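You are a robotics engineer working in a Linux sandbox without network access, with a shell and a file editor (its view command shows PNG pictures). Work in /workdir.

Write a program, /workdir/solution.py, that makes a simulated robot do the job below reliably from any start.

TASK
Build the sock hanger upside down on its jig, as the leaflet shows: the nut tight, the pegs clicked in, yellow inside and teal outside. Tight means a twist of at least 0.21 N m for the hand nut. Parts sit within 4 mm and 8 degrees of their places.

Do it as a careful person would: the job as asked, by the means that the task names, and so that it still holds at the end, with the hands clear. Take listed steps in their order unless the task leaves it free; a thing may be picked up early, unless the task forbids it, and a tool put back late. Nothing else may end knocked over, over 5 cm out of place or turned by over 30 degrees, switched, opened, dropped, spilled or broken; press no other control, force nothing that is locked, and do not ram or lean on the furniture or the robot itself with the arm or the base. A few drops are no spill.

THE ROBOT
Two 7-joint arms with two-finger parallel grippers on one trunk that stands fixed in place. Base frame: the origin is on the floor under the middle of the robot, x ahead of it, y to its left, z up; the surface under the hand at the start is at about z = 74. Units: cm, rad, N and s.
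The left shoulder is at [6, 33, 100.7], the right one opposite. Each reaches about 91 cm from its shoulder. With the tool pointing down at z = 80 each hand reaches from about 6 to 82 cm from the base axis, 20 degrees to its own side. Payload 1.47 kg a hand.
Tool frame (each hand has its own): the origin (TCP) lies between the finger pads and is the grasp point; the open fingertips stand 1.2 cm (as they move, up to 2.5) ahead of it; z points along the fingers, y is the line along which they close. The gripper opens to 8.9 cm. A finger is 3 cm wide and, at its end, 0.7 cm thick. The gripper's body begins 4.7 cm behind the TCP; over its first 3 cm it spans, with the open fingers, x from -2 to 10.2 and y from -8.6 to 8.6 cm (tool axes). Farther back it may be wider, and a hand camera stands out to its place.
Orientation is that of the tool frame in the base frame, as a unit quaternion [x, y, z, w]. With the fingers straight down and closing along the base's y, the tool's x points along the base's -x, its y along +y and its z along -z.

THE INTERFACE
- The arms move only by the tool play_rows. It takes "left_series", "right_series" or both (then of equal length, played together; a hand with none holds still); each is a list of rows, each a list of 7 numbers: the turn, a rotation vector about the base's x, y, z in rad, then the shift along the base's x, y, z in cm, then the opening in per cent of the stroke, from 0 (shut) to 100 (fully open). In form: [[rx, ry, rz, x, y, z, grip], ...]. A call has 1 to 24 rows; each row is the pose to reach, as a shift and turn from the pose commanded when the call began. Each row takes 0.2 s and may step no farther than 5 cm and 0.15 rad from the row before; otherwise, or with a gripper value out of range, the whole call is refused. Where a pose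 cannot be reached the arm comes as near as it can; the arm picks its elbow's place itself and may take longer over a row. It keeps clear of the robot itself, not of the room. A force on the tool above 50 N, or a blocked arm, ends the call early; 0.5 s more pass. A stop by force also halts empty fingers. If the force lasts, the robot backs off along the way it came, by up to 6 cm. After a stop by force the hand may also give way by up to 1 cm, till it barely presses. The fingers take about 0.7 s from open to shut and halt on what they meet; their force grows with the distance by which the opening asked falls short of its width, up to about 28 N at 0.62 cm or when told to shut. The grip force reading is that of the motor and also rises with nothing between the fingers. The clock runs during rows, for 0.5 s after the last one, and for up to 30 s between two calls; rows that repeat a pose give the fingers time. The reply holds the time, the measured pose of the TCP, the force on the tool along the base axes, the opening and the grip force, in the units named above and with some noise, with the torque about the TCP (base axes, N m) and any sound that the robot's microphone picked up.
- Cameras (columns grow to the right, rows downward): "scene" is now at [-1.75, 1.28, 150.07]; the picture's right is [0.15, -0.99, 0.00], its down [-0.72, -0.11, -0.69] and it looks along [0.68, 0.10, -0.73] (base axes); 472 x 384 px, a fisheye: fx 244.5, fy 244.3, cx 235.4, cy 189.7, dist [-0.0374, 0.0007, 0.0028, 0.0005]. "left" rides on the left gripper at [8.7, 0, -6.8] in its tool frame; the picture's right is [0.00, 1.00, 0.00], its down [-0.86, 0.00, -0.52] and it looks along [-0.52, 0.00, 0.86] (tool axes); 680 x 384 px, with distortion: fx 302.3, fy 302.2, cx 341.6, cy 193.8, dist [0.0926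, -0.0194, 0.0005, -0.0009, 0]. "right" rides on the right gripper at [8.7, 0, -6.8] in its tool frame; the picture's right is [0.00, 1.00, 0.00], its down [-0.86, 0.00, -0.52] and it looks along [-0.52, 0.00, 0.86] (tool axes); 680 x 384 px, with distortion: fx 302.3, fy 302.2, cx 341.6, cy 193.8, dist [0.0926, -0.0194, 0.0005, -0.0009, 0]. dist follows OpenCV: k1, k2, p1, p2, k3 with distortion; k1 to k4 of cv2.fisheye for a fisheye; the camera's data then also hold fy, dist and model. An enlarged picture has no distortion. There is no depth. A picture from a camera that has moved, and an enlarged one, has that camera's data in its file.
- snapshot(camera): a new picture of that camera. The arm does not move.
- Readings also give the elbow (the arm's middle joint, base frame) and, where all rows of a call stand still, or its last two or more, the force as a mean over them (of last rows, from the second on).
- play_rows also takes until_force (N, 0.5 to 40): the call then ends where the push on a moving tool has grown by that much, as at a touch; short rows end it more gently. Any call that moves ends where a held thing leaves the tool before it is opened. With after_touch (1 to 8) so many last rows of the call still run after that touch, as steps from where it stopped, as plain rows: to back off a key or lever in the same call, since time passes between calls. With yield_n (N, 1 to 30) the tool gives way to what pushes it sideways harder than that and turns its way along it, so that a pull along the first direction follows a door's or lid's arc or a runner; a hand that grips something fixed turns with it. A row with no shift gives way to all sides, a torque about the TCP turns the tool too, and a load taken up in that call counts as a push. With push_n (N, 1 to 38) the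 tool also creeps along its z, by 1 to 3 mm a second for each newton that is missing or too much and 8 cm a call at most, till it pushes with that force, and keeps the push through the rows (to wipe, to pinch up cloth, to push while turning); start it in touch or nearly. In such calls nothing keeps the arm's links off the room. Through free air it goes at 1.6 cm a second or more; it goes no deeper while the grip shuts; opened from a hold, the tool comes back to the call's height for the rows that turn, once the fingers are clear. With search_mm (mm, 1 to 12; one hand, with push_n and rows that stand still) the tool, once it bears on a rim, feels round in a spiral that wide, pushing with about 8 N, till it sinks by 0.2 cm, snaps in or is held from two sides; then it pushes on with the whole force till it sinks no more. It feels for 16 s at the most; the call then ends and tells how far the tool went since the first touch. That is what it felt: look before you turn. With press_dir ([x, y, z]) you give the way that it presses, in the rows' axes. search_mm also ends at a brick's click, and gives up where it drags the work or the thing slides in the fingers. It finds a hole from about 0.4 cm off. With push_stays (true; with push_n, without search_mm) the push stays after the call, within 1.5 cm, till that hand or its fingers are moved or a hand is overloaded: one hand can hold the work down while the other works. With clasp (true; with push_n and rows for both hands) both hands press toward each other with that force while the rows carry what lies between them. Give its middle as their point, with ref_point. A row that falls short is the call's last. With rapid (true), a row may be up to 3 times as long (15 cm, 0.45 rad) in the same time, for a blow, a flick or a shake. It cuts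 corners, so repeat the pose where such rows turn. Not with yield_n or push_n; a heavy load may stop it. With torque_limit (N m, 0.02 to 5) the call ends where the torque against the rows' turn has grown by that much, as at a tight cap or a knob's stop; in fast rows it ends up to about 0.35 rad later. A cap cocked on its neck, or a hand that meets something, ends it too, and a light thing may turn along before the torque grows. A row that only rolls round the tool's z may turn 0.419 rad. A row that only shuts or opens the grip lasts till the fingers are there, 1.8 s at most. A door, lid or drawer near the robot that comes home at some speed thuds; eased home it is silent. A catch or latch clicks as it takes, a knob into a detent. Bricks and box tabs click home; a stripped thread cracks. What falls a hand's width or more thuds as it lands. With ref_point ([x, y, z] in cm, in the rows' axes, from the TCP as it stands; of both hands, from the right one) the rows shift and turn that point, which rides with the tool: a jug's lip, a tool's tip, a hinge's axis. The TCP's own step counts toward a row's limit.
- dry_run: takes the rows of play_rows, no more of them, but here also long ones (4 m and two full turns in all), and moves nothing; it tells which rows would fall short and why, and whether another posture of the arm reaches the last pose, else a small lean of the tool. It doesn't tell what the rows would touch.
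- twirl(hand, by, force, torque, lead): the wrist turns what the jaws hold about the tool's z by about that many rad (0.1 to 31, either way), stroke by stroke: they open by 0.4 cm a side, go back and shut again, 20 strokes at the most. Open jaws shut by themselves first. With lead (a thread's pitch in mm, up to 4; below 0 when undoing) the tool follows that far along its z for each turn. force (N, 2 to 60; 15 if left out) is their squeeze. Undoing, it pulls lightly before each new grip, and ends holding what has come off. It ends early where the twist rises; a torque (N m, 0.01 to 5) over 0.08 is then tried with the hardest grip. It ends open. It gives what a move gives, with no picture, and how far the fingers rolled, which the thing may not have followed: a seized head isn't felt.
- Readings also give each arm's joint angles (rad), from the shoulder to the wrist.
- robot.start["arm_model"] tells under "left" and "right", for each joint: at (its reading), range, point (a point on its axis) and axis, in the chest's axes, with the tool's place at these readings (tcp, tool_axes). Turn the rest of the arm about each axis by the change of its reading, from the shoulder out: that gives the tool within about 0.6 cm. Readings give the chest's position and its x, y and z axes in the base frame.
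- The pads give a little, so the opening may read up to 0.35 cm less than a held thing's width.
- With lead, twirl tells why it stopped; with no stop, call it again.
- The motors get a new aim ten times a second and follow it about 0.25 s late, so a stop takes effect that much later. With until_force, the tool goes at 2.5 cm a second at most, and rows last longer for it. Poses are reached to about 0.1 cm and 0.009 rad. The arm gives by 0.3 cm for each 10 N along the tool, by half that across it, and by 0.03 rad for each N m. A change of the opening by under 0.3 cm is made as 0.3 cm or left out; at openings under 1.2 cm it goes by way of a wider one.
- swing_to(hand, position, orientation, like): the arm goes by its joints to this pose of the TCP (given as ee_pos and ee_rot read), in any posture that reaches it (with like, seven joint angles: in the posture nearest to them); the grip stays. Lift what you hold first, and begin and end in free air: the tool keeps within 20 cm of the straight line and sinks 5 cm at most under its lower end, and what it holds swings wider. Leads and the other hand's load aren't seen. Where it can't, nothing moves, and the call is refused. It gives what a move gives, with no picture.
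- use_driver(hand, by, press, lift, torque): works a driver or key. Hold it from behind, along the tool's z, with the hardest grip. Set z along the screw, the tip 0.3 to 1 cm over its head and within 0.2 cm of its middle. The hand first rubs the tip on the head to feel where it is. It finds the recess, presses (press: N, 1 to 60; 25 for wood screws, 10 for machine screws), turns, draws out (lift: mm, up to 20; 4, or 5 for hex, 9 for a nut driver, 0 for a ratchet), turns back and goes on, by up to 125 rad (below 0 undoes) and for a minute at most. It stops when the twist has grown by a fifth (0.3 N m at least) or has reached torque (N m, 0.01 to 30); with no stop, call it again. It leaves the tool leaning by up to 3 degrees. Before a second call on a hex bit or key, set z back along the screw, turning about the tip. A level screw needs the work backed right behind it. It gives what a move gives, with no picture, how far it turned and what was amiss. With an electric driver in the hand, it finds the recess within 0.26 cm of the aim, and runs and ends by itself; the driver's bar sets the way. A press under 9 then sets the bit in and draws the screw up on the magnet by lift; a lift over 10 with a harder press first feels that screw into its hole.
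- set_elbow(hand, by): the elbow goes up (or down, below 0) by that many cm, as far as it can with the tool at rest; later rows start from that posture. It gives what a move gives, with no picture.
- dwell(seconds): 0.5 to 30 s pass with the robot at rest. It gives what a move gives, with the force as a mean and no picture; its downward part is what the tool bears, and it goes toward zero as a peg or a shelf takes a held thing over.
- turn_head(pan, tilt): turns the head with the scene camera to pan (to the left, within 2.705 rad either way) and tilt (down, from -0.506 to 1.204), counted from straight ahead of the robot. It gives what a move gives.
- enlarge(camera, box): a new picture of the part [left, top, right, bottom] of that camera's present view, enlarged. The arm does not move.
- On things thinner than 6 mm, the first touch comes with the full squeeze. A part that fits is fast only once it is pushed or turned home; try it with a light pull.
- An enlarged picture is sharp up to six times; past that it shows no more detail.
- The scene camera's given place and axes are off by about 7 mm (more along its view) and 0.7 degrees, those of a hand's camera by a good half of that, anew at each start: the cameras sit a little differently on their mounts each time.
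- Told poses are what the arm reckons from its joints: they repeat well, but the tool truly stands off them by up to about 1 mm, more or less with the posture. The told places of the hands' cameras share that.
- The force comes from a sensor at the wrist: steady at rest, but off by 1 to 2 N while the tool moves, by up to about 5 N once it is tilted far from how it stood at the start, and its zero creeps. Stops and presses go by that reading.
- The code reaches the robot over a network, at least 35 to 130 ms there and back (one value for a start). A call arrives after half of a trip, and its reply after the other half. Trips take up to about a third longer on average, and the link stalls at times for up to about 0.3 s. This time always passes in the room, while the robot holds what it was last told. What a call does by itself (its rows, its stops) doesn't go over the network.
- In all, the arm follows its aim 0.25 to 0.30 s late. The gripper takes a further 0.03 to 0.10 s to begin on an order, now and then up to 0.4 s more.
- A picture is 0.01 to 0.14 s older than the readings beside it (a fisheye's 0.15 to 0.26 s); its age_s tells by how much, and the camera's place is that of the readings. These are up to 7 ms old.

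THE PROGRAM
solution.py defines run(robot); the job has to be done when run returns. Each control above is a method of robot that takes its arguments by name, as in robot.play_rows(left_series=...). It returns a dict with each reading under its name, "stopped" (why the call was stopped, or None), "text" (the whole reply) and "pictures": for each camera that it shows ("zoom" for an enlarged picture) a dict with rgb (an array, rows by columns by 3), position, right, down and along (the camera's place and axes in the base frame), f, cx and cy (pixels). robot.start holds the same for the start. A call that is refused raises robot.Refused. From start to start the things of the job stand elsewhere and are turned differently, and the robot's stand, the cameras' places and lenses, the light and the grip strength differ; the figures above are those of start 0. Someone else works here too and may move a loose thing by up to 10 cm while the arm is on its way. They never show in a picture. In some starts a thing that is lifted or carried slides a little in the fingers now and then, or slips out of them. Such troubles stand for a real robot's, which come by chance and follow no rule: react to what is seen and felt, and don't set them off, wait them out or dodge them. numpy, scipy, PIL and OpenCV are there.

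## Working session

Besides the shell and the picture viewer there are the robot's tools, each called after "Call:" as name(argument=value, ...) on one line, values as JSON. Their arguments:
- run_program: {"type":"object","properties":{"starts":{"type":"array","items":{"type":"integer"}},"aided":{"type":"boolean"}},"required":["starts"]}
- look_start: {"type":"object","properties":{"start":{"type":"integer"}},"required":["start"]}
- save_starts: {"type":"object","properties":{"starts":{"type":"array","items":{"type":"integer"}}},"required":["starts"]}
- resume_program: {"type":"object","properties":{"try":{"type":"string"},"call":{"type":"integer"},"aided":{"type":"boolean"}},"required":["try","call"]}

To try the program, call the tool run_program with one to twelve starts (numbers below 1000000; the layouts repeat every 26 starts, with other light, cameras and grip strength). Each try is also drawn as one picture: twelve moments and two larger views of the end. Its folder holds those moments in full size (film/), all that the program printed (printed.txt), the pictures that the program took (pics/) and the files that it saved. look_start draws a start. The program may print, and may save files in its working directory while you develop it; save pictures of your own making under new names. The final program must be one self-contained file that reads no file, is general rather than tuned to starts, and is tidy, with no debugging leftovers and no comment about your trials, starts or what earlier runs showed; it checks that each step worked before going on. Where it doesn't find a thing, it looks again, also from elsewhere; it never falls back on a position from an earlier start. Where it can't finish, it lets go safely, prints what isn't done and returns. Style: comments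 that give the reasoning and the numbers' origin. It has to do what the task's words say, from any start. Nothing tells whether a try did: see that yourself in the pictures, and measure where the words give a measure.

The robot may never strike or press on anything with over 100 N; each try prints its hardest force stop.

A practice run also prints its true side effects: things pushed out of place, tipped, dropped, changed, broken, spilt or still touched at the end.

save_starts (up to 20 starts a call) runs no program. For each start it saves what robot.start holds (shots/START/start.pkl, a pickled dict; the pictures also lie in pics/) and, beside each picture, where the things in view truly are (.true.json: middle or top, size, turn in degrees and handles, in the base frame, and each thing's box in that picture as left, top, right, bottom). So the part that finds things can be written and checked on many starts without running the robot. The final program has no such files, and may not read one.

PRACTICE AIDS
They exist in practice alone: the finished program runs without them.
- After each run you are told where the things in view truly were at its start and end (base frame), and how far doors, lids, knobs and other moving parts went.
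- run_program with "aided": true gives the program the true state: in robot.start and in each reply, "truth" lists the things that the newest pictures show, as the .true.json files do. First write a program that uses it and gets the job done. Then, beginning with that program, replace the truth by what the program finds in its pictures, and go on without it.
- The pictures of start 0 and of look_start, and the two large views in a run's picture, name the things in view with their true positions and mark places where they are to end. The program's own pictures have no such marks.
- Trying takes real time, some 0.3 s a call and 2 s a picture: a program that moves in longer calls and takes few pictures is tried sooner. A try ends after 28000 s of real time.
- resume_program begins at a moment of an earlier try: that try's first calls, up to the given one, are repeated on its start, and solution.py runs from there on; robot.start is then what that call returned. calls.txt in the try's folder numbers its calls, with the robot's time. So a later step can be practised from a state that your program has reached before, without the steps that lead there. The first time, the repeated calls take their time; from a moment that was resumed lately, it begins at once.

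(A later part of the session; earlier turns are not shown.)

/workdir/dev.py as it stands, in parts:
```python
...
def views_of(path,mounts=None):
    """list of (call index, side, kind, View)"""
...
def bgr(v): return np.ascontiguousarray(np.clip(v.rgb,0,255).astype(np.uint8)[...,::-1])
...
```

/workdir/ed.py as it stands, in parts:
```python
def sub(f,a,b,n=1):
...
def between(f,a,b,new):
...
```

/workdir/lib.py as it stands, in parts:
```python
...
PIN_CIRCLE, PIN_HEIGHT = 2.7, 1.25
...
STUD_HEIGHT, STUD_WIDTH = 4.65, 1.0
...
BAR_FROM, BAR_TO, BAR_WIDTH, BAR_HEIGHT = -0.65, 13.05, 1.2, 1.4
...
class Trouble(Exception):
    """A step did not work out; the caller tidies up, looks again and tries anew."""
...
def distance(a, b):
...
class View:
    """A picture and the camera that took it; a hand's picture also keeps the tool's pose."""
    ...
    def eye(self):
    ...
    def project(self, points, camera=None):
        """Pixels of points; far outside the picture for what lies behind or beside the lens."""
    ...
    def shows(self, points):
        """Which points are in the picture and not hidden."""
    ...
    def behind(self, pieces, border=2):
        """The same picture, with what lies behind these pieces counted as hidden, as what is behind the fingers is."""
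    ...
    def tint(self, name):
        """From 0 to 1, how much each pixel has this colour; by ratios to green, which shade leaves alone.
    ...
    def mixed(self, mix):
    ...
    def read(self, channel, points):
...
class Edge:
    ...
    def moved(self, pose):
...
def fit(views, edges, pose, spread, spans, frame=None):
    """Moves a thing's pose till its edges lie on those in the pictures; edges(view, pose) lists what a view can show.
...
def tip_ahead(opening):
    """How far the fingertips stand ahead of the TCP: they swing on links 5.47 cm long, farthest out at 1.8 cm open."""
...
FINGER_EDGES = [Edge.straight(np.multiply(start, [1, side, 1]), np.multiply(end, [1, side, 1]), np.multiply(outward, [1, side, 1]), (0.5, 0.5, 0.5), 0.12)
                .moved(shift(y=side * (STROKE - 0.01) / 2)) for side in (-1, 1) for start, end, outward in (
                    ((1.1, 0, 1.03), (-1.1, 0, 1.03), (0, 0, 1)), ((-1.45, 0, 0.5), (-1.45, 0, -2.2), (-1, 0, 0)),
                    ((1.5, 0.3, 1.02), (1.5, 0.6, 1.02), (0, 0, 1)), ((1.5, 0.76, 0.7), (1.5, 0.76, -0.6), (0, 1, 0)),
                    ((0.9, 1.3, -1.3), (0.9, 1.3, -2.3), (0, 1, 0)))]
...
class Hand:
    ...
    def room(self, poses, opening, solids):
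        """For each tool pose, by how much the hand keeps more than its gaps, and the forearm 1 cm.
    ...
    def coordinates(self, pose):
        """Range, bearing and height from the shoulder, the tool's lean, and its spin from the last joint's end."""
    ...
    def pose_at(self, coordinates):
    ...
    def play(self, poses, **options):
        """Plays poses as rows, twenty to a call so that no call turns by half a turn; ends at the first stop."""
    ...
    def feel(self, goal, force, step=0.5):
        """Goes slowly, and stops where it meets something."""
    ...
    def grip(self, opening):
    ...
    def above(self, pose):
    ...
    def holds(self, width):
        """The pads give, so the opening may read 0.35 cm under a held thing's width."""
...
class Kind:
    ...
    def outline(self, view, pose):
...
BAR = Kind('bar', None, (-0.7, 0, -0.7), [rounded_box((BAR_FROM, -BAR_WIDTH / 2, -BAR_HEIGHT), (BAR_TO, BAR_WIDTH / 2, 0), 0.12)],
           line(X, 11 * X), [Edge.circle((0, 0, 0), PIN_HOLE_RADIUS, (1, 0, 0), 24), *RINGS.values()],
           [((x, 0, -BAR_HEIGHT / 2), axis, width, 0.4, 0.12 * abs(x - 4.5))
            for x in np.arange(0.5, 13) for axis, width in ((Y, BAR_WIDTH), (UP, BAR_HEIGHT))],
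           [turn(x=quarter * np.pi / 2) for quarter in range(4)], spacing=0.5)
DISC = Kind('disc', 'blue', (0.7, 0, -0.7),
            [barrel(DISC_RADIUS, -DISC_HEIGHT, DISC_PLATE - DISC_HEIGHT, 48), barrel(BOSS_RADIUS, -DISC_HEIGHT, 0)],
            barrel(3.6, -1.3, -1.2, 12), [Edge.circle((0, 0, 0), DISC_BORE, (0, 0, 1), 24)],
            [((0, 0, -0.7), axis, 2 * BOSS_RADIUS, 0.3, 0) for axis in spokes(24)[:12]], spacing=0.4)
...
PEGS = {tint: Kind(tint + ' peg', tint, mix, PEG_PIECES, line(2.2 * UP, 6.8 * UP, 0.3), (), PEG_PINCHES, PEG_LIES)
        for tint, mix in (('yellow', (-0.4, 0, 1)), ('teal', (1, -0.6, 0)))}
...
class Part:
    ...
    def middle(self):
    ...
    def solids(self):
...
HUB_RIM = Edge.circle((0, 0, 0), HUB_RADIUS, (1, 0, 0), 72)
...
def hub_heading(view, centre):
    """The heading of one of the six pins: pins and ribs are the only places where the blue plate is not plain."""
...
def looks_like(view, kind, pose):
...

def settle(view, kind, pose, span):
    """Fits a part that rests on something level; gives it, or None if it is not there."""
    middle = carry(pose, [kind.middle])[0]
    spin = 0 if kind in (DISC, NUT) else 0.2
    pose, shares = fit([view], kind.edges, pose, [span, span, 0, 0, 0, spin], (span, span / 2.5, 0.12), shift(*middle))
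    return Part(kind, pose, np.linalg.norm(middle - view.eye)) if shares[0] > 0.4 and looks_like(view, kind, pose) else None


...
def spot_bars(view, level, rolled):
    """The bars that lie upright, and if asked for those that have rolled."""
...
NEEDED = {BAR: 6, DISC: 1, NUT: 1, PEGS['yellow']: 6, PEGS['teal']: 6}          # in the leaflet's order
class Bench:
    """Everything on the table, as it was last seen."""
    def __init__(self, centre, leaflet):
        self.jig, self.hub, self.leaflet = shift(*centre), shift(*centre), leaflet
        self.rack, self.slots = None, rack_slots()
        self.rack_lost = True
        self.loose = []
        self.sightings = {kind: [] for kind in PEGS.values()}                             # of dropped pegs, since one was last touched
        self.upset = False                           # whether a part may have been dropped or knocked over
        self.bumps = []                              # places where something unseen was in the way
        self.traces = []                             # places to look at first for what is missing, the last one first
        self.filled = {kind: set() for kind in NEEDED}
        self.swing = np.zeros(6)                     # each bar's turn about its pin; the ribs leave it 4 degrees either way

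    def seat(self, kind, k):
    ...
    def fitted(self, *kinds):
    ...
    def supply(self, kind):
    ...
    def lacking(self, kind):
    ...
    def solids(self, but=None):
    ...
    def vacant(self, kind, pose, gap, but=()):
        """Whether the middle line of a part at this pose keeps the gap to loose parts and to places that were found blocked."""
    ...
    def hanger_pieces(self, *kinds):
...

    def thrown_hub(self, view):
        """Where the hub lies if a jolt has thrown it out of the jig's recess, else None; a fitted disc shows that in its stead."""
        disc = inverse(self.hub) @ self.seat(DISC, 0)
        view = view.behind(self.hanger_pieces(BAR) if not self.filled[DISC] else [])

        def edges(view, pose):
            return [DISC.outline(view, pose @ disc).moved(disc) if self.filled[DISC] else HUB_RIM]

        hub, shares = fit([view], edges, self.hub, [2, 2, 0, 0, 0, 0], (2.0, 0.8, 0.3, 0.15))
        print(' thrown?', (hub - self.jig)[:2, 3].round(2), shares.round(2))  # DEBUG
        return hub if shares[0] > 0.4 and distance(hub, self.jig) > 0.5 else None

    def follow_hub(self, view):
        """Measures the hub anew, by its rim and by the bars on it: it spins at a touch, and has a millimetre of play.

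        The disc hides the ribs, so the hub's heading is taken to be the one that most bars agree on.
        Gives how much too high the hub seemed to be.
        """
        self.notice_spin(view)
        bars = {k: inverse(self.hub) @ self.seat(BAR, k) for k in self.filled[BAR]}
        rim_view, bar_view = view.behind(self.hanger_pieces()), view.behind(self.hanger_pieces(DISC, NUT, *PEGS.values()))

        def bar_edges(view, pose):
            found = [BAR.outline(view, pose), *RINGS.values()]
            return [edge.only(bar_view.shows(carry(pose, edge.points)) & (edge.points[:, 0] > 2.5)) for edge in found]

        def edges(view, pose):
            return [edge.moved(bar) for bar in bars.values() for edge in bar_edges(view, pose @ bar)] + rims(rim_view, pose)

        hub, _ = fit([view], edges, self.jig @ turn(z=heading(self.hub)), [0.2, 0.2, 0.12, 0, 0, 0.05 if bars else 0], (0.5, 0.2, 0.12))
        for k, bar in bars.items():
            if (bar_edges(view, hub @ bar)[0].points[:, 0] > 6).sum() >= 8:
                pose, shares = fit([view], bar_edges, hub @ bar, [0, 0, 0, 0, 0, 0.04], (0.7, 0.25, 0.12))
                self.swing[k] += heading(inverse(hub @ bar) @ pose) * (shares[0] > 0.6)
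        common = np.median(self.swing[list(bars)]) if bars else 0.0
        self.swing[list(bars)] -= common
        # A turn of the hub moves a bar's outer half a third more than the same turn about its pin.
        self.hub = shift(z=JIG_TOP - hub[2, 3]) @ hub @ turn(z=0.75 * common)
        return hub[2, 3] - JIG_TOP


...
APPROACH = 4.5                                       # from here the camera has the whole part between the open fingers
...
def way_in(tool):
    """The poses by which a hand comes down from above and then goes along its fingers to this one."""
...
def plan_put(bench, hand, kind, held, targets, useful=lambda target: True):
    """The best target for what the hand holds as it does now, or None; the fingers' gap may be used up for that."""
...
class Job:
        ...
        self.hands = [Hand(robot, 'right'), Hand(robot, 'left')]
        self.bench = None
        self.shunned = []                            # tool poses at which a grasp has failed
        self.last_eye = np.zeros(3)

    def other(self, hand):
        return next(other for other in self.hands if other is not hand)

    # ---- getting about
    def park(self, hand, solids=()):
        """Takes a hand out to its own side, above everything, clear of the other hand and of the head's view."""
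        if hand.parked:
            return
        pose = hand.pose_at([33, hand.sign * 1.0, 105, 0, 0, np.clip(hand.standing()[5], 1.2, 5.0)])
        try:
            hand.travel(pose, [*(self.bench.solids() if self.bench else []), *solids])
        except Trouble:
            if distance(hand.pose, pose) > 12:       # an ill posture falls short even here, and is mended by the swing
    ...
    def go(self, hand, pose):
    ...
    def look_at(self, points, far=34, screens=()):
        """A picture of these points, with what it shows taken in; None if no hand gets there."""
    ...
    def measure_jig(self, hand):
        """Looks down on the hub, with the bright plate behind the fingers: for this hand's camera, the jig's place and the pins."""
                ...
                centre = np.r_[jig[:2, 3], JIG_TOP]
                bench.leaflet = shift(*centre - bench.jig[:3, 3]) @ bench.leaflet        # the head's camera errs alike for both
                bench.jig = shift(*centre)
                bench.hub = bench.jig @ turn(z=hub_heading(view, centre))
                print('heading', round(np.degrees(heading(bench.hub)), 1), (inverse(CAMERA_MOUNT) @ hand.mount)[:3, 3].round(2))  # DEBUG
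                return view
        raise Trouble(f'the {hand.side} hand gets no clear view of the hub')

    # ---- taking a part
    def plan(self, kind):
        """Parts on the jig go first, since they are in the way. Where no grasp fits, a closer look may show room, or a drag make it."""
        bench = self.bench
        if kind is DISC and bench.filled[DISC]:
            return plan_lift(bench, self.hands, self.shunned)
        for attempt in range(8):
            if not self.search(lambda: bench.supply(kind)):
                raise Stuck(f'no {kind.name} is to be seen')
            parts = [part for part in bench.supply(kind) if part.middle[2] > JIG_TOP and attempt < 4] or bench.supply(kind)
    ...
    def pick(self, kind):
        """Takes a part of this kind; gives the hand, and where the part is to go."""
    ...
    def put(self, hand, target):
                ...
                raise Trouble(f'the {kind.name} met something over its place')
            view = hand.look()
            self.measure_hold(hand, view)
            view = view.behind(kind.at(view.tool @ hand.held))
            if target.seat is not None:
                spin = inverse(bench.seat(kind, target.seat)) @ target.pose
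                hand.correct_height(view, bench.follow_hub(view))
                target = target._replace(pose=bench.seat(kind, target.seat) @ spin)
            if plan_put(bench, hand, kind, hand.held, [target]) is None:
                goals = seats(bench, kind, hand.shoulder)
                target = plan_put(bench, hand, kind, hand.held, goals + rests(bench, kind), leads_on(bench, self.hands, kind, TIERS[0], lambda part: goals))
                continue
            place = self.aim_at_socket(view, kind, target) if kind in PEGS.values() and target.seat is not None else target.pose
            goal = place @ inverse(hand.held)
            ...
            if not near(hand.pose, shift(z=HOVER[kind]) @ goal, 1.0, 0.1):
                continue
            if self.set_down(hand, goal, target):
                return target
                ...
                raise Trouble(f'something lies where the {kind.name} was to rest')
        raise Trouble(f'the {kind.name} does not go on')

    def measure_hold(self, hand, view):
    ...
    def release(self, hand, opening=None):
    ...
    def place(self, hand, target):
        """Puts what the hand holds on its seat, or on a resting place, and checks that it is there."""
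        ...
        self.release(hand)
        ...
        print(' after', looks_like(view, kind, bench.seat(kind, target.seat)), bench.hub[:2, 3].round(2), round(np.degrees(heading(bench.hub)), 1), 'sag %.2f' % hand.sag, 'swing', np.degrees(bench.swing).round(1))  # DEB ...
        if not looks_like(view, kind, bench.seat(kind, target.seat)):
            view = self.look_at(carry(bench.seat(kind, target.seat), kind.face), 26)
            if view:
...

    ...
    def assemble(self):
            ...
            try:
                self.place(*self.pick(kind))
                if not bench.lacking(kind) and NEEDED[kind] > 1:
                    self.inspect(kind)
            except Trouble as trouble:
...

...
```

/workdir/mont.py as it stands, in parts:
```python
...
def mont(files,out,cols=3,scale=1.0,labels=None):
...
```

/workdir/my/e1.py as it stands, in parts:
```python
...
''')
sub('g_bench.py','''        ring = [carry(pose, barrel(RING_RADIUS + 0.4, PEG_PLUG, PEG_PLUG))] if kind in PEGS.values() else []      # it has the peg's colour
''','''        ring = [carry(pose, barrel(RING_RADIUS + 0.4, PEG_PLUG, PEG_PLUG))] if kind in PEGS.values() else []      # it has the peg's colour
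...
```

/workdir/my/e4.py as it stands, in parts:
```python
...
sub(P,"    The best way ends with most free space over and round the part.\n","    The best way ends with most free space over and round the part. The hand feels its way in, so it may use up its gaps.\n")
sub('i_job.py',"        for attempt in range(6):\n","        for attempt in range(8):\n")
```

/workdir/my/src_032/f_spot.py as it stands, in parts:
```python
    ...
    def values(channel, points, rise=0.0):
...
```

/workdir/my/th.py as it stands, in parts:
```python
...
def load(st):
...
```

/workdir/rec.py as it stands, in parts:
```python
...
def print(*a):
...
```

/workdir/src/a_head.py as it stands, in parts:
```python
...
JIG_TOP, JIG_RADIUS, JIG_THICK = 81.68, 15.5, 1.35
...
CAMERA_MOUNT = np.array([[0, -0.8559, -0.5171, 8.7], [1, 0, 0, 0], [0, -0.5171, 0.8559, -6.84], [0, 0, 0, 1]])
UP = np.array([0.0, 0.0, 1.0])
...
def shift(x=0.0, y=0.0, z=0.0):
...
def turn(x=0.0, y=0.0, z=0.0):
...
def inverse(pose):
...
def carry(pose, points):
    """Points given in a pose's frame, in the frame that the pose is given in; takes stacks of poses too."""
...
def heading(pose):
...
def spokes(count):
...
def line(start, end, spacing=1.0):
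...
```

```bash
cd /workdir && cat > my/th2.py <<'EOF'
import sys,glob,json,os,types; sys.path.insert(0,'.')
from dev import *
import io,contextlib
D='runs/048_start308/pics/'
def pic(n):
    p=json.load(open(D+n+'.json')); p['rgb']=cv2.imread(D+n+'.png')[...,::-1]; return p
def tool_of(p):
    v=View(p); return v.pose@inverse(CAMERA_MOUNT)
mounts={}
for side,n in (('right','008_right'),('left','016_left')):
    v=View(pic(n)); v.pose=CAMERA_MOUNT
    seen,sh=fit([v],lambda a,b:FINGER_EDGES,np.eye(4),[0.25,0.25,0.45,0.005,0.005,0.005],(1.0,0.4,0.15,0.08),CAMERA_MOUNT); mounts[side]=inverse(seen)@CAMERA_MOUNT
def view(n,w=3.0):
    p=pic(n); return View(p,tool_of(p),mounts[n.split('_')[1]],w)
v=view('016_left',8.9); jig,sh=fit([v],rims,shift(46,-11,JIG_TOP),[2,2,.15,0,0,0],(2,.8,.3,.12)); print(jig[:3,3],sh)
c=np.r_[jig[:2,3],JIG_TOP]; b=Bench(c,np.eye(4)); b.hub=b.jig@turn(z=hub_heading(v,c)); print(np.degrees(heading(b.hub)))
if __name__=='__main__':
  fs=sorted((int(os.path.basename(f).split('_')[0]),os.path.basename(f)[:-4]) for f in glob.glob(D+'*.png') if 'scene' not in f)
  for n,name in fs:
    if not 80<n<760: continue
    v=view(name)
    if v.shows(carry(b.jig,5*spokes(12))).mean()<0.95 or np.linalg.norm(v.eye-c)<30: continue
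    out=[]
    for disc in (set(),{0}):
        b.filled[DISC]=disc; f=io.StringIO()
        with contextlib.redirect_stdout(f): r=b.thrown_hub(v)
        out.append(f.getvalue()[8:-1]+('!' if r is not None else ''))
    print(name,*out)
EOF
python3 my/th2.py
```

```text
[ 45.977 -11.078  81.659] [0.875 0.957]
29.499999999999996
095_left  [-0.23 -1.36] [0.35]  [-0.16 -1.21] [0.76]!
188_right  [ 0.11 -0.01] [0.76]  [0.25 0.14] [0.93]
341_right  [0.18 0.11] [0.49]  [-1.58  0.41] [0.42]!
349_right  [0.14 0.12] [0.53]  [-2.02 -0.4 ] [0.48]!
367_right  [ 0.03 -0.04] [0.47]  [1.25 0.03] [0.34]
384_right  [ 0.1  -0.07] [0.42]  [ 0.24 -0.05] [0.75]
491_right  [ 0.64 -0.09] [0.47]!  [0.04 0.04] [0.86]
500_right  [ 1.89 -0.1 ] [0.6]!  [0.15 0.07] [0.85]
502_right  [0.35 0.18] [0.43]  [0.05 0.07] [0.9]
578_right  [-0.23 -0.51] [0.26]  [ 0.11 -0.03] [0.92]
584_right  [0.21 0.02] [0.5]  [ 0.1 -0. ] [0.93]
658_right  [ 0.13 -0.02] [0.42]  [ 0.68 -0.01] [0.65]!
758_right  [0.22 0.17] [0.38]  [0.04 0.05] [0.93]
```

```bash
cd /workdir && python3 - <<'EOF'
import cv2,numpy as np
def crop(n):
    im=cv2.imread(f'/workdir/runs/048_start308/pics/{n}.png'); f=im.astype(float); m=(f[...,0]>1.6*f[...,2])&(f[...,0]>1.2*f[...,1])&(f[...,0]>60)
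    m=cv2.blur(m.astype(np.float32),(61,61)); y,x=np.unravel_index(m.argmax(),m.shape); x=int(np.clip(x,110,570)); y=int(np.clip(y,100,284))
    t=cv2.resize(im[y-100:y+100,x-110:x+110],None,fx=1.9,fy=1.9,interpolation=cv2.INTER_CUBIC); cv2.putText(t,n,(4,18),0,0.6,(0,0,255),2); return t
a=[crop(n) for n in ('095_left','188_right','341_right','349_right','367_right','384_right','491_right','658_right')]
cv2.imwrite('/workdir/my/mont.png',np.vstack([np.hstack(a[i:i+4]) for i in (0,4)]))
EOF
```

```text
(no output)
```

View /workdir/my/mont.png

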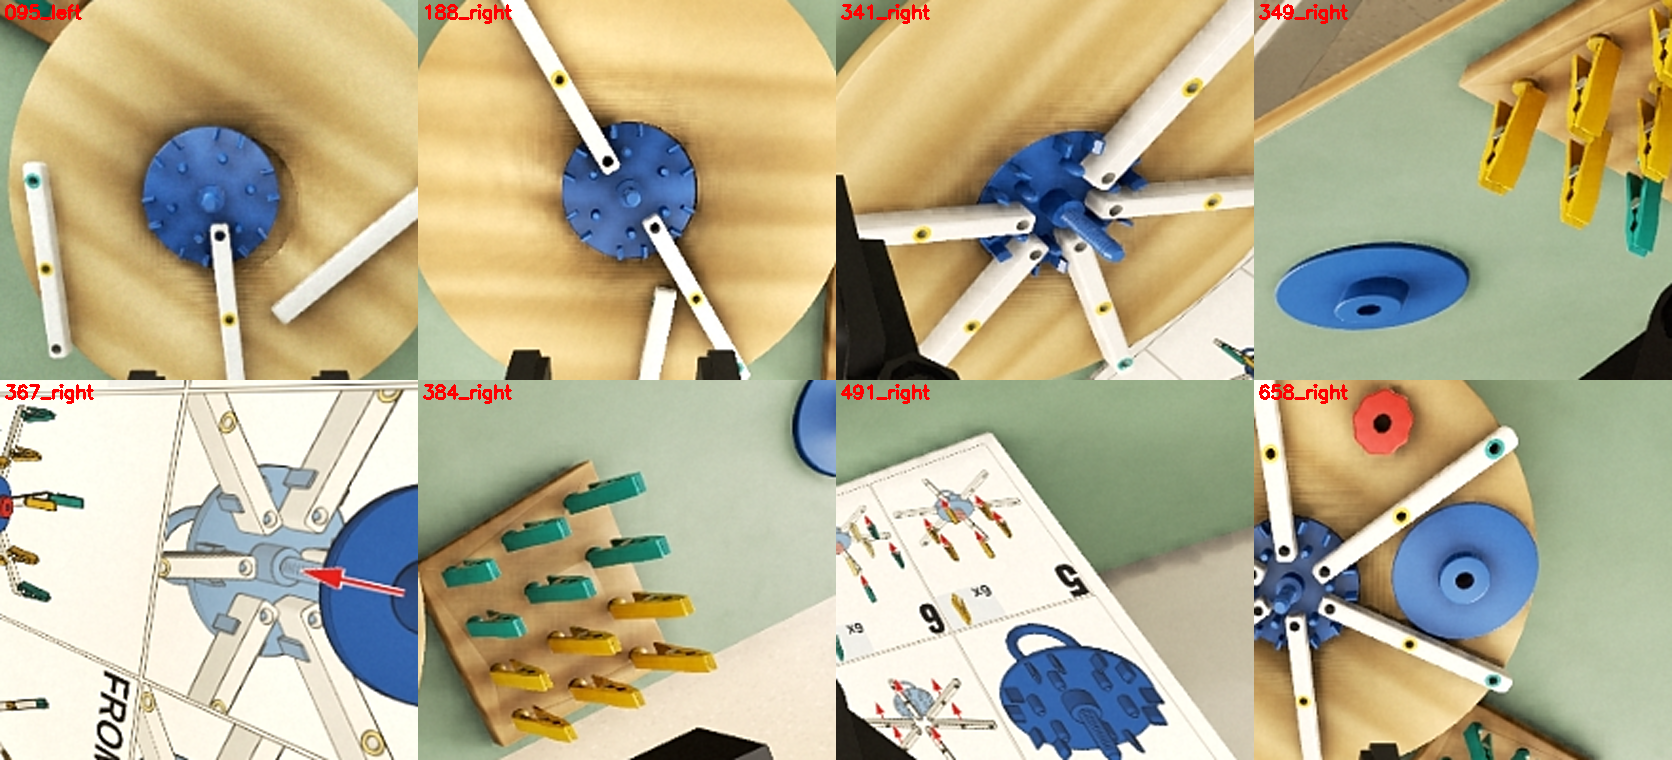

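```bash
cd /workdir && cat > my/th3.py <<'EOF'
import sys,glob,json,types; sys.path.insert(0,'.')
from dev import *
KINDS={k.name:k for k in NEEDED}
def load(st):
    b=Bench(np.zeros(3),np.eye(4)); b.__dict__.update(st['bench']); b.filled={KINDS[n]:v for n,v in st['filled'].items()}; return b
def pin(v,pose):
    pts=carry(pose,np.vstack([r*spokes(8) for r in (0.05,0.15,0.25)])-0.15*UP)
    if v.shows(pts).mean()<0.9: return None
    bright=v.read(v.rgb[...,2],pts)/v.read(v.rgb[...,2],carry(pose,line(X,3*X))).mean()
    return np.sort(v.read(v.tint('blue'),pts))[-8:].mean(), np.sort(v.read(v.logs[2]-v.logs[0],pts))[-8:].mean()
if __name__=='__main__':
  tiles=[]
  for run in sys.argv[1:]:
    S={c:pickle.loads(v) for c,v in pickle.load(open(run+'/states.pkl','rb')).items()}
    st=S[min(S)]; L,V=views_of(run+'/log.pkl',{'right':st['hands'][0][0],'left':st['hands'][1][0]})
    out=[]; prev=set(); pc=0; row=[]
    for c,st in sorted(S.items()):
        b=load(st)
        if b.filled[DISC]: break
        new=b.filled[BAR]-prev; prev=set(b.filled[BAR])
        vs=[v for i,side,k,v in V if pc<i<=c and side!='scene']; pc=c
        if not new: continue
        k=new.pop(); pose=b.seat(BAR,k)
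        v=[v for v in vs if np.linalg.norm(v.eye-pose[:3,3])<24][-1]
        r=pin(v,pose); out.append('hid' if r is None else '%.2f/%.2f'%r)
        px=v.project(pose[:3,3]); row.append(cv2.resize(cv2.getRectSubPix(bgr(v),(32,32),tuple(px)),(96,96),interpolation=cv2.INTER_CUBIC))
        if len(prev)==6:
            out.append('| far '+' '.join('hid' if r is None else '%.2f/%.2f'%r for r in [pin(vs[-1],b.seat(BAR,k)) for k in range(6)]))
    print(run[-3:],' '.join(out),flush=True); tiles.append(np.hstack((row+[0*row[0]]*6)[:6]))
  while len(tiles)%3: tiles.append(0*tiles[0])
  cv2.imwrite('my/mont.png',np.vstack([np.hstack(tiles[i:i+3]) for i in range(0,len(tiles),3)]))
EOF
time python3 my/th3.py runs/041_start2* runs/034_start2*
```

```text
202 1.00/1.26 1.00/1.30 1.00/0.78 1.00/1.03 1.00/0.92 1.00/1.02 | far 1.00/0.60 0.86/0.52 0.17/0.39 0.41/0.43 1.00/0.54 1.00/0.65
203 1.00/0.86 1.00/1.44 1.00/1.22 1.00/1.07 1.00/1.07 1.00/1.06 | far 0.82/0.50 0.36/0.43 0.15/0.39 0.12/0.39 0.43/0.44 0.68/0.48
204 1.00/0.92 1.00/1.07 1.00/0.66 1.00/1.02 1.00/1.02 1.00/1.08 | far 0.44/0.44 0.73/0.49 0.05/0.34 0.22/0.40 0.37/0.43 0.97/0.55
210 1.00/1.13 1.00/1.09 1.00/0.82 1.00/1.08 1.00/1.07 1.00/0.80 | far 0.97/0.53 0.91/0.53 0.82/0.50 0.47/0.44 1.00/0.60 0.99/0.65
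212 1.00/1.19 1.00/1.30 1.00/1.17 1.00/1.21 1.00/1.26 1.00/0.83 | far 0.98/0.57 0.88/0.51 0.64/0.47 0.73/0.49 0.97/0.53 0.84/0.52
213 1.00/1.28 1.00/1.39 1.00/1.10 1.00/1.15 1.00/1.11 1.00/1.31 | far 1.00/0.59 0.98/0.55 0.95/0.54 0.90/0.51 0.99/0.55 0.98/0.58
214 1.00/0.75 1.00/1.11 1.00/0.85 1.00/0.90 1.00/1.07 1.00/1.01 | far 1.00/0.60 0.46/0.46 0.27/0.40 0.31/0.41 0.80/0.50 0.87/0.53
215 1.00/0.83 1.00/1.39 1.00/1.16 1.00/1.20 1.00/1.11 1.00/0.68 | far 0.97/0.55 0.91/0.52 0.64/0.47 0.78/0.49 0.75/0.49 1.00/0.60
216 1.00/0.86 1.00/1.18 1.00/1.15 1.00/0.85 1.00/1.34 1.00/1.05 | far 0.83/0.55 0.95/0.56 0.85/0.52 0.97/0.53 0.94/0.54 0.84/0.55
217 1.00/1.25 1.00/0.99 1.00/1.09 1.00/0.84 1.00/1.19 1.00/1.21 | far 1.00/0.69 1.00/0.68 1.00/0.57 1.00/0.63 1.00/0.73 1.00/0.66
218 1.00/1.03 1.00/0.93 1.00/0.64 1.00/0.59 1.00/1.06 1.00/0.83 | far 0.16/0.38 0.58/0.46 0.31/0.41 0.21/0.38 0.00/0.34 0.21/0.39
219 1.00/1.14 1.00/1.18 1.00/1.03 1.00/1.15 1.00/0.78 0.89/0.58 | far 0.22/0.39 0.42/0.43 0.42/0.44 0.26/0.40 0.33/0.41 0.37/0.42
200 1.00/1.13 1.00/0.70 1.00/1.17 1.00/0.96 1.00/1.28 1.00/1.10 | far 1.00/0.58 0.76/0.49 0.56/0.46 0.84/0.50 0.89/0.52 0.97/0.54
201 1.00/1.05 hid 1.00/1.37 1.00/1.10 1.00/1.18 1.00/1.26 | far 0.77/0.50 0.61/0.46 0.86/0.52 0.92/0.56 0.97/0.61 0.83/0.50
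202 1.00/1.22 1.00/1.36 1.00/0.82 1.00/1.18 1.00/0.92 1.00/1.05 | far 1.00/0.71 1.00/0.73 1.00/0.65 0.94/0.55 1.00/0.67 1.00/0.75
203 1.00/0.88 1.00/1.46 1.00/1.23 1.00/1.09 1.00/1.03 1.00/1.04 | far 0.98/0.55 0.78/0.49 0.06/0.38 0.01/0.37 0.20/0.40 0.85/0.50
204 1.00/0.94 1.00/1.13 1.00/0.65 1.00/1.03 1.00/0.96 0.70/0.58 | far 0.89/0.52 0.50/0.45 0.01/0.31 0.00/0.34 0.36/0.42 0.97/0.54
205 1.00/1.07 1.00/1.12 1.00/1.17 1.00/1.00 1.00/1.18 1.00/0.66 | far 0.89/0.52 0.14/0.38 0.05/0.35 0.32/0.42 0.15/0.38 0.68/0.48
206 1.00/1.30 1.00/1.25 1.00/1.28 1.00/1.21 1.00/0.99 1.00/1.32 | far 1.00/0.75 1.00/0.66 1.00/0.69 1.00/0.65 1.00/0.74 1.00/0.74
207 1.00/0.99 1.00/1.05 1.00/0.88 1.00/1.08 1.00/0.84 1.00/0.71 | far 0.52/0.45 0.13/0.38 0.00/0.34 0.01/0.34 0.17/0.40 0.61/0.48
208 1.00/1.07 1.00/1.04 1.00/1.14 1.00/1.14 1.00/1.16 1.00/0.78 | far 0.98/0.52 0.75/0.49 0.42/0.44 0.21/0.40 0.80/0.50 0.86/0.50
209 1.00/1.00 1.00/1.10 1.00/0.81 1.00/1.05 1.00/1.03 1.00/1.01 | far 0.32/0.42 0.26/0.41 0.00/0.34 0.23/0.41 0.48/0.44 0.77/0.50
210 1.00/1.14 1.00/1.10 1.00/0.78 1.00/1.09 1.00/0.87 1.00/0.98 | far 0.86/0.51 0.50/0.45 0.47/0.44 0.28/0.41 0.94/0.54 0.90/0.53
211 1.00/1.14 1.00/1.07 1.00/1.07 1.00/1.04 1.00/1.04 1.00/1.04 | far 0.40/0.42 0.00/0.35 0.55/0.44 0.35/0.41 0.19/0.37 0.12/0.38
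real	0m13.652s
user	0m8.991s
sys	0m3.628s
```

View /workdir/my/mont.png

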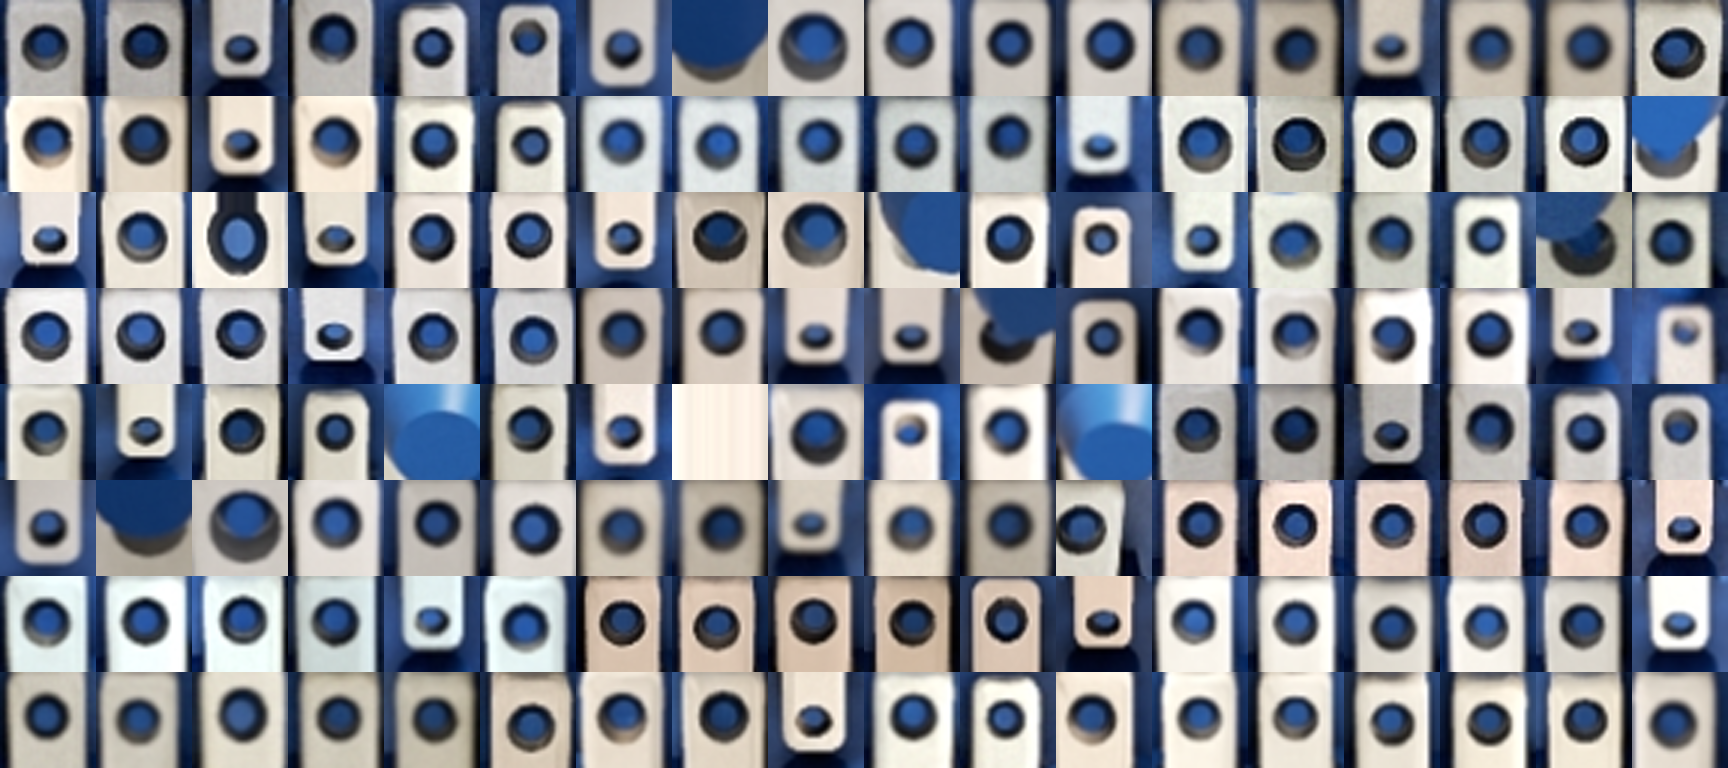

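```bash
cd /workdir && python3 - <<'EOF'
from ed import *
between('g_bench.py','    def thrown_hub(self, view):','    def follow_hub(self, view):','''    def thrown_hub(self, view):
        """Where the hub lies if a jolt has thrown it out of the jig's recess, else None; a fitted disc shows that in its stead."""
        disc = inverse(self.hub) @ self.seat(DISC, 0)

        def edges(view, pose):
            return [DISC.outline(view, pose @ disc).moved(disc) if self.filled[DISC] else HUB_RIM]

        hub, shares = fit([view if self.filled[DISC] else view.behind(self.hanger_pieces())], edges, self.hub, [2, 2, 0, 0, 0, 0], (2.0, 0.8, 0.3))
        print(' thrown?', (hub - self.jig)[:2, 3].round(2), shares.round(2))  # DEBUG
        return hub if shares[0] > 0.5 and distance(hub, self.jig) > 0.45 else None

''')
sub('g_bench.py','''        self.rack_lost = True
''','''        self.rack_lost, self.hub_lost = True, False
''')
sub('f_spot.py','''def settle(view, kind, pose, span):''','''def lacks_pin(view, pose):
    """Seen from close by, a seated bar has the pin's blue top in its hole; one that lies beside the pin has a dark hole."""
    points = carry(pose, np.vstack([radius * spokes(8) for radius in (0.05, 0.15, 0.25)]) + (PIN_HEIGHT - BAR_HEIGHT) * UP)
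    return view.shows(points).all() and view.read(view.tint('blue'), points).mean() < 0.1


def settle(view, kind, pose, span):''')
sub('i_job.py','''    # ---- taking a part
''','''    # ---- after a jolt
    def recover_hub(self):
        """A part that lands badly can spin the hub, throw its bars off, or throw it out of the jig's recess.

        The pins then give its heading anew, and only a bar that is seen on one of them still counts as fitted.
        """
        bench, whole = self.bench, carry(self.bench.jig, 14 * spokes(12))
        for _ in range(3):
            view = self.look_at(whole, 28)
            hub = view and bench.thrown_hub(view)
            if hub is None:
                break
            self.centre_hub(hub)
        if bench.lacking(BAR) and not bench.filled[DISC]:
            bench.filled[BAR], bench.swing = set(), np.zeros(6)
            self.measure_jig(self.nearest_hand(bench.jig))
            view = self.look_at(whole, 32)
            bench.filled[BAR] = {k for k in range(6) if view and looks_like(view, BAR, bench.seat(BAR, k))}
            bench.loose = [part for part in bench.loose if all(np.linalg.norm(part.middle - bar.middle) > 1.5 for bar in bench.fitted(BAR))]
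            print(' kept', bench.filled[BAR], [part.middle.round(1) for part in bench.supply(BAR)])  # DEBUG
        bench.hub_lost = False

    def centre_hub(self, hub):
        """Takes the hub by the top centimetre of its stud, draws it over the jig's recess and feels it in."""
        bench, hand, opening = self.bench, self.nearest_hand(hub), 5.0
        reach, bearing, z = hand.coordinates(hub @ shift(z=STUD_HEIGHT - 1 + tip_ahead(STUD_WIDTH)))[:3]
        tool = max((hand.pose_at([reach, bearing, z, 0, 0, spin]) for spin in (3.1, 2.0, 4.2, 1.0, 5.2)),
                   key=lambda tool: min(hand.room(way_in(tool), opening, bench.solids()).min(), 0.3))
        hand.opening = opening
        self.go(hand, tool @ shift(z=-APPROACH))
        if not hand.feel(tool, 4):
            hand.grip(0)
        print(' stud', hand.width, hand.force, hand.above(tool))  # DEBUG
        if hand.holds(STUD_WIDTH):
            hand.feel(shift(*(bench.jig - hub)[:3, 3]) @ tool, 8, step=0.25)
            print(' drawn', (hand.pose - bench.jig)[:3, 3], hand.force, hand.reply['stopped'])  # DEBUG
            hand.play([hand.pose] * 2, push_n=5, search_mm=3, press_dir=[0, 0, -1])
            print(' felt in', (hand.pose - bench.jig)[:3, 3], hand.force, hand.reply['stopped'])  # DEBUG
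        self.release(hand, opening)

    # ---- taking a part
''')
sub('i_job.py','''    # ---- getting about
''','''    def nearest_hand(self, pose):
        return min(self.hands, key=lambda hand: np.linalg.norm(hand.shoulder - pose[:3, 3]))

    # ---- getting about
''')
sub('i_job.py','''            if plan_put(bench, hand, kind, hand.held, [target]) is None:
''','''            blocked = target.seat is not None and not bench.vacant(kind, target.pose, 0.4)
            if blocked or plan_put(bench, hand, kind, hand.held, [target]) is None:
''')
sub('i_job.py','''        raise Trouble(f'the {kind.name} does not go on')
''','''        bench.hub_lost |= kind not in PEGS.values()
        raise Trouble(f'the {kind.name} does not go on')
''')
sub('i_job.py','''        if not looks_like(view, kind, bench.seat(kind, target.seat)):
            view = self.look_at(''','''        if kind is BAR and lacks_pin(view, bench.seat(BAR, target.seat)):
            bench.filled[BAR].remove(target.seat)
            bench.hub_lost = True
            raise Trouble('the bar is not on its pin')
        if not looks_like(view, kind, bench.seat(kind, target.seat)):
            view = self.look_at(''')
sub('i_job.py','''            try:
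                self.place(*self.pick(kind))
''','''            try:
                if bench.hub_lost:
                    self.recover_hub()
                    continue
                self.place(*self.pick(kind))
''')
EOF
cat src/[a-m]_*.py > lib.py; python3 my/th.py runs/041_start20[2-4] runs/041_start21[0,3-9]
cat > my/th4.py <<'EOF'
import sys; sys.path.insert(0,'my')
from th2 import *
b.filled[BAR]={0,1,5}
for n in ('093_left','095_left','097_left','104_left','188_right'): print(n,end=''); b.thrown_hub(view(n))
for n in ('097_left','104_left','188_right','341_right'): print(n,np.degrees(hub_heading(view(n),c)))
fs=sorted((int(os.path.basename(f).split('_')[0]),os.path.basename(f)[:-4]) for f in glob.glob(D+'*.png') if 'scene' not in f)
for n,name in fs:
    if not 20<n<400: continue
    v=view(name,2.4)
    if not 88<v.tool[2,3]<91.5 or np.linalg.norm((v.tool[:2,3]-c[:2]))>13: continue
    bars=[p for p in spot_bars(v,JIG_TOP,False) if np.linalg.norm((p.pose[:2,3]-c[:2]))<4]
    pts=np.vstack([r*spokes(8) for r in (0.05,0.15,0.25)])-0.15*UP
    print(name,[(bool(lacks_pin(v,p.pose)),round(float(v.read(v.tint('blue'),carry(p.pose,pts)).mean()),2)) for p in bars])
EOF
python3 my/th4.py
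sed -i "s/return np.sort(v.read(v.tint('blue'),pts))\[-8:\].mean(), .*/return v.read(v.tint('blue'),pts).mean(), 0/" my/th3.py; python3 my/th3.py runs/041_start2* runs/034_start2* | sed 's/\/0.00//g; s/|.*//' | tr '\n' ';'
```

```text
202 5r18 [-0.1  0.01] [0.96] 6r40 [-0.16 0. ] [0.88] 6Dr19 [0.1 0.14] [0.97] 6Dr22 [0.01 0.21] [0.97]
203 2r28 [0.19 0.11] [0.89] 6r40 [0.25 0.1 ] [0.89]
204 6r40 [0.14 0.12] [0.95] 6Dr19 [0.15 0.07] [1.]
210 6r40 [-0.03 -0.04] [0.86]
213 6r40 [-0.04 0.13] [0.95] 6Dr19 [ 0.17 -0.05] [1.]
214 6r40 [-0.11 0. ] [0.9] 6Dr20 [-0.02 -0.03] [1.]
215 6r40 [-0.1 -0.02] [0.92] 6Dr19 [-0.  0.04] [1.]
216 4r19 [-0.09 -0.14] [0.98] 6r40 [-0.03 -0.19] [0.84]
217 6r40 [-0.16 0.03] [0.97] 6Dr18 [ 0.05 -0.01] [1.]
218 2r40 [-0.01 -0.06] [0.98] 6r40 [-0.14 0.06] [0.97] 6Dr20 [0.01 0.08] [0.97]
219 6r40 [-0.19 0.04] [0.78] 6Dr20 [0.01 0.06] [0.99]
[ 45.977 -11.078  81.659] [0.875 0.957]
29.499999999999996
093_left thrown? [ 0.03 -0.08] [0.71]
095_left thrown? [-0.25 -1.32] [0.52]
097_left thrown? [-0.01 -1.38] [0.79]
104_left thrown? [ 0.02 -0.13] [0.58]
188_right thrown? [ 0.09 -0.02] [0.84]
097_left 52.50000000000001
104_left 52.0
188_right 3.0
341_right 58.5
036_left [(False, 0.86)]
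055_left [(False, 0.84)]
074_left [(False, 0.8), (False, 0.0)]
090_left [(False, 0.33)]
104_left [(False, 0.23)]
107_left [(False, 0.66)]
122_left [(False, 0.6)]
154_right [(True, 0.0)]
156_right []
158_right [(True, 0.0), (True, 0.0)]
160_right []
195_right [(True, 0.0)]
198_right [(True, 0.0)]
200_right [(False, 0.54)]
250_right [(False, 0.35), (False, 0.32)]
304_right [(True, 0.0), (True, 0.0)]
339_right [(False, 0.15), (False, 0.51), (True, 0.01)]
382_right [(True, 0.0), (True, 0.0), (True, 0.0)]
395_right []
202 0.87 0.91 0.76 0.74 0.98 0.65 ;203 0.82 1.00 0.86 0.83 0.88 0.85 ;204 0.76 0.79 0.63 0.78 0.80 0.78 ;210 0.83 0.79 0.69 0.81 0.91 0.82 ;212 0.89 0.90 0.88 0.82 0.84 0.58 ;213 0.88 0.82 0.94 0.85 0.86 0.89 ;214 0.77 0.85 0.99 0.65 0.84 0.80 ;215 0.80 0.81 0.83 0.88 0.90 0.79 ;216 0.81 0.78 0.85 0.92 0.90 0.75 ;217 0.90 0.84 0.86 0.82 0.89 0.85 ;218 0.84 0.81 0.58 0.58 0.91 0.86 ;219 0.85 0.85 0.76 0.85 0.73 0.37 ;200 0.80 0.70 0.86 0.94 0.96 0.83 ;201 0.77 hid 0.84 0.71 0.90 0.97 ;202 0.79 0.87 0.67 0.86 0.94 0.82 ;203 0.82 0.95 0.77 0.86 0.85 0.85 ;204 0.74 0.81 0.59 0.72 0.82 0.24 ;205 0.87 0.86 0.90 0.85 0.84 0.62 ;206 0.88 0.89 0.84 0.91 0.83 0.91 ;207 0.82 0.79 0.73 0.77 0.90 0.69 ;208 0.83 0.87 0.87 0.84 0.87 0.69 ;209 0.95 0.81 0.85 0.78 0.79 0.76 ;210 0.81 0.83 0.69 0.86 0.85 0.65 ;211 0.84 0.78 0.82 0.76 0.80 0.70 ;
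```

```bash
cd /workdir && sed -i "s/return v.read(v.tint('blue'),pts).mean(), 0/return np.sort(v.read(v.mixed((-1,0,1)),pts))[-8:].mean()\/v.read(v.mixed((0,0,1)),carry(pose,line(X,2*X))).mean(), 0/" my/th3.py; python3 my/th3.py runs/041_start2* runs/034_start2* | sed 's/\/0.00//g; s/|.*//' | tr '\n' ';'; echo
python3 - <<'EOF'
import re
s=open('/workdir/my/th4.py').read()
s=s.replace("round(float(v.read(v.tint('blue'),carry(p.pose,pts)).mean()),2)","round(float(np.sort(v.read(v.mixed((-1,0,1)),carry(p.pose,pts)))[-8:].mean()/v.read(v.mixed((0,0,1)),carry(p.pose,line(X,2*X))).mean()),2)").replace('20<n<400','20<n<1000')
s+='''    for p in bars: T.append(cv2.resize(cv2.getRectSubPix(bgr(v),(48,48),tuple(v.project(p.pose[:3,3]))),(120,120),interpolation=cv2.INTER_CUBIC)); cv2.putText(T[-1],name[:4],(2,12),0,.45,(0,0,255),1)
while len(T)%12: T.append(0*T[0])
cv2.imwrite('my/mont.png',np.vstack([np.hstack(T[i:i+12]) for i in range(0,len(T),12)]))
'''
s=s.replace("b.filled[BAR]={0,1,5}","b.filled[BAR]={0,1,5}; T=[]")
open('/workdir/my/th4.py','w').write(s)
EOF
python3 my/th4.py | tail -n +12 | grep -v '\[\]' | sed 's/False/F/g; s/True/T/g' | tr '\n' ';'
```

```text
202 0.51 0.44 0.38 0.46 0.44 0.43 ;203 0.49 0.54 0.58 0.54 0.52 0.53 ;204 0.44 0.43 0.36 0.47 0.51 0.48 ;210 0.48 0.42 0.40 0.46 0.49 0.38 ;212 0.55 0.58 0.56 0.53 0.52 0.43 ;213 0.51 0.52 0.50 0.51 0.51 0.63 ;214 0.43 0.52 0.46 0.45 0.50 0.51 ;215 0.43 0.46 0.53 0.50 0.49 0.38 ;216 0.45 0.48 0.51 0.44 0.49 0.42 ;217 0.55 0.52 0.53 0.46 0.56 0.57 ;218 0.49 0.46 0.34 0.33 0.45 0.43 ;219 0.44 0.49 0.41 0.47 0.36 0.28 ;200 0.46 0.34 0.40 0.43 0.64 0.46 ;201 0.46 hid 0.55 0.50 0.53 0.62 ;202 0.48 0.48 0.37 0.48 0.45 0.44 ;203 0.51 0.55 0.59 0.54 0.50 0.52 ;204 0.44 0.45 0.34 0.48 0.46 0.21 ;205 0.49 0.48 0.53 0.49 0.52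 0.36 ;206 0.50 0.49 0.48 0.52 0.48 0.52 ;207 0.45 0.48 0.42 0.46 0.45 0.38 ;208 0.52 0.48 0.47 0.53 0.49 0.41 ;209 0.48 0.51 0.42 0.42 0.45 0.47 ;210 0.49 0.41 0.37 0.50 0.41 0.40 ;211 0.50 0.48 0.49 0.41 0.42 0.42 ;
036_left [(F, 0.5)];055_left [(F, 0.49)];074_left [(F, 0.44), (F, -0.04)];090_left [(F, 0.09)];104_left [(F, 0.05)];107_left [(F, 0.13)];122_left [(F, 0.1)];154_right [(T, 0.02)];158_right [(T, -0.02), (T, 0.01)];195_right [(T, 0.02)];198_right [(T, -0.03)];200_right [(F, 0.08)];250_right [(F, 0.05), (F, 0.05)];304_right [(T, 0.0), (T, 0.0)];339_right [(F, 0.04), (F, 0.08), (T, 0.01)];382_right [(T, 0.02), (T, 0.0), (T, -0.01)];412_right [(F, 0.37), (F, 0.53), (F, 0.42)];587_right [(F, 0.51), (F, 0.53)];593_right [(T, -0.03), (T, -0.03)];598_right [(T, -0.03), (T, -0.03), (T, -0.08)];600_right [(T, 0.02), (T, 0.01), (T, 0.02)];611_right [(T, 0.02), (T, 0.01), (T, 0.01)];613_right [(T, 0.01), (T, 0.02), (T, 0.02)];624_right [(T, 0.02), (T, 0.01), (T, 0.01)];627_right [(T, 0.01), (T, 0.01), (T, 0.03)];629_right [(F, -0.47), (T, -0.03)];631_right [(T, 0.01), (T, 0.01), (T, 0.04)];643_right [(T, 0.01), (T, 0.01), (T, 0.02)];645_right [(T, -0.04), (F, -0.63)];656_right [(T, -0.04), (F, -0.04), (F, -0.14)];660_right [(T, -0.03)];668_right [(F, 0.45)];682_right [(F, 0.98), (F, 0.49)];836_right [(F, 0.59)];850_right [(F, 0.65), (F, 0.67), (F, 0.59), (F, 0.5)];857_right [(T, -0.04), (T, -0.05), (T, -0.05)];862_right [(T, -0.04), (T, -0.06), (T, -0.05)];865_right [(T, 0.01), (T, -0.0), (T, 0.01)];877_right [(T, 0.01), (T, 0.0), (T, 0.01)];887_right [(T, 0.0), (T, 0.0), (F, 0.11)];898_right [(T, 0.0), (T, 0.01), (T, 0.01)];908_right [(T, -0.03), (T, -0.01)];920_right [(T, 0.01), (T, 0.02), (T, 0.01)];924_right [(T, 0.0)];931_right [(F, 0.73), (T, 0.0)];
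```

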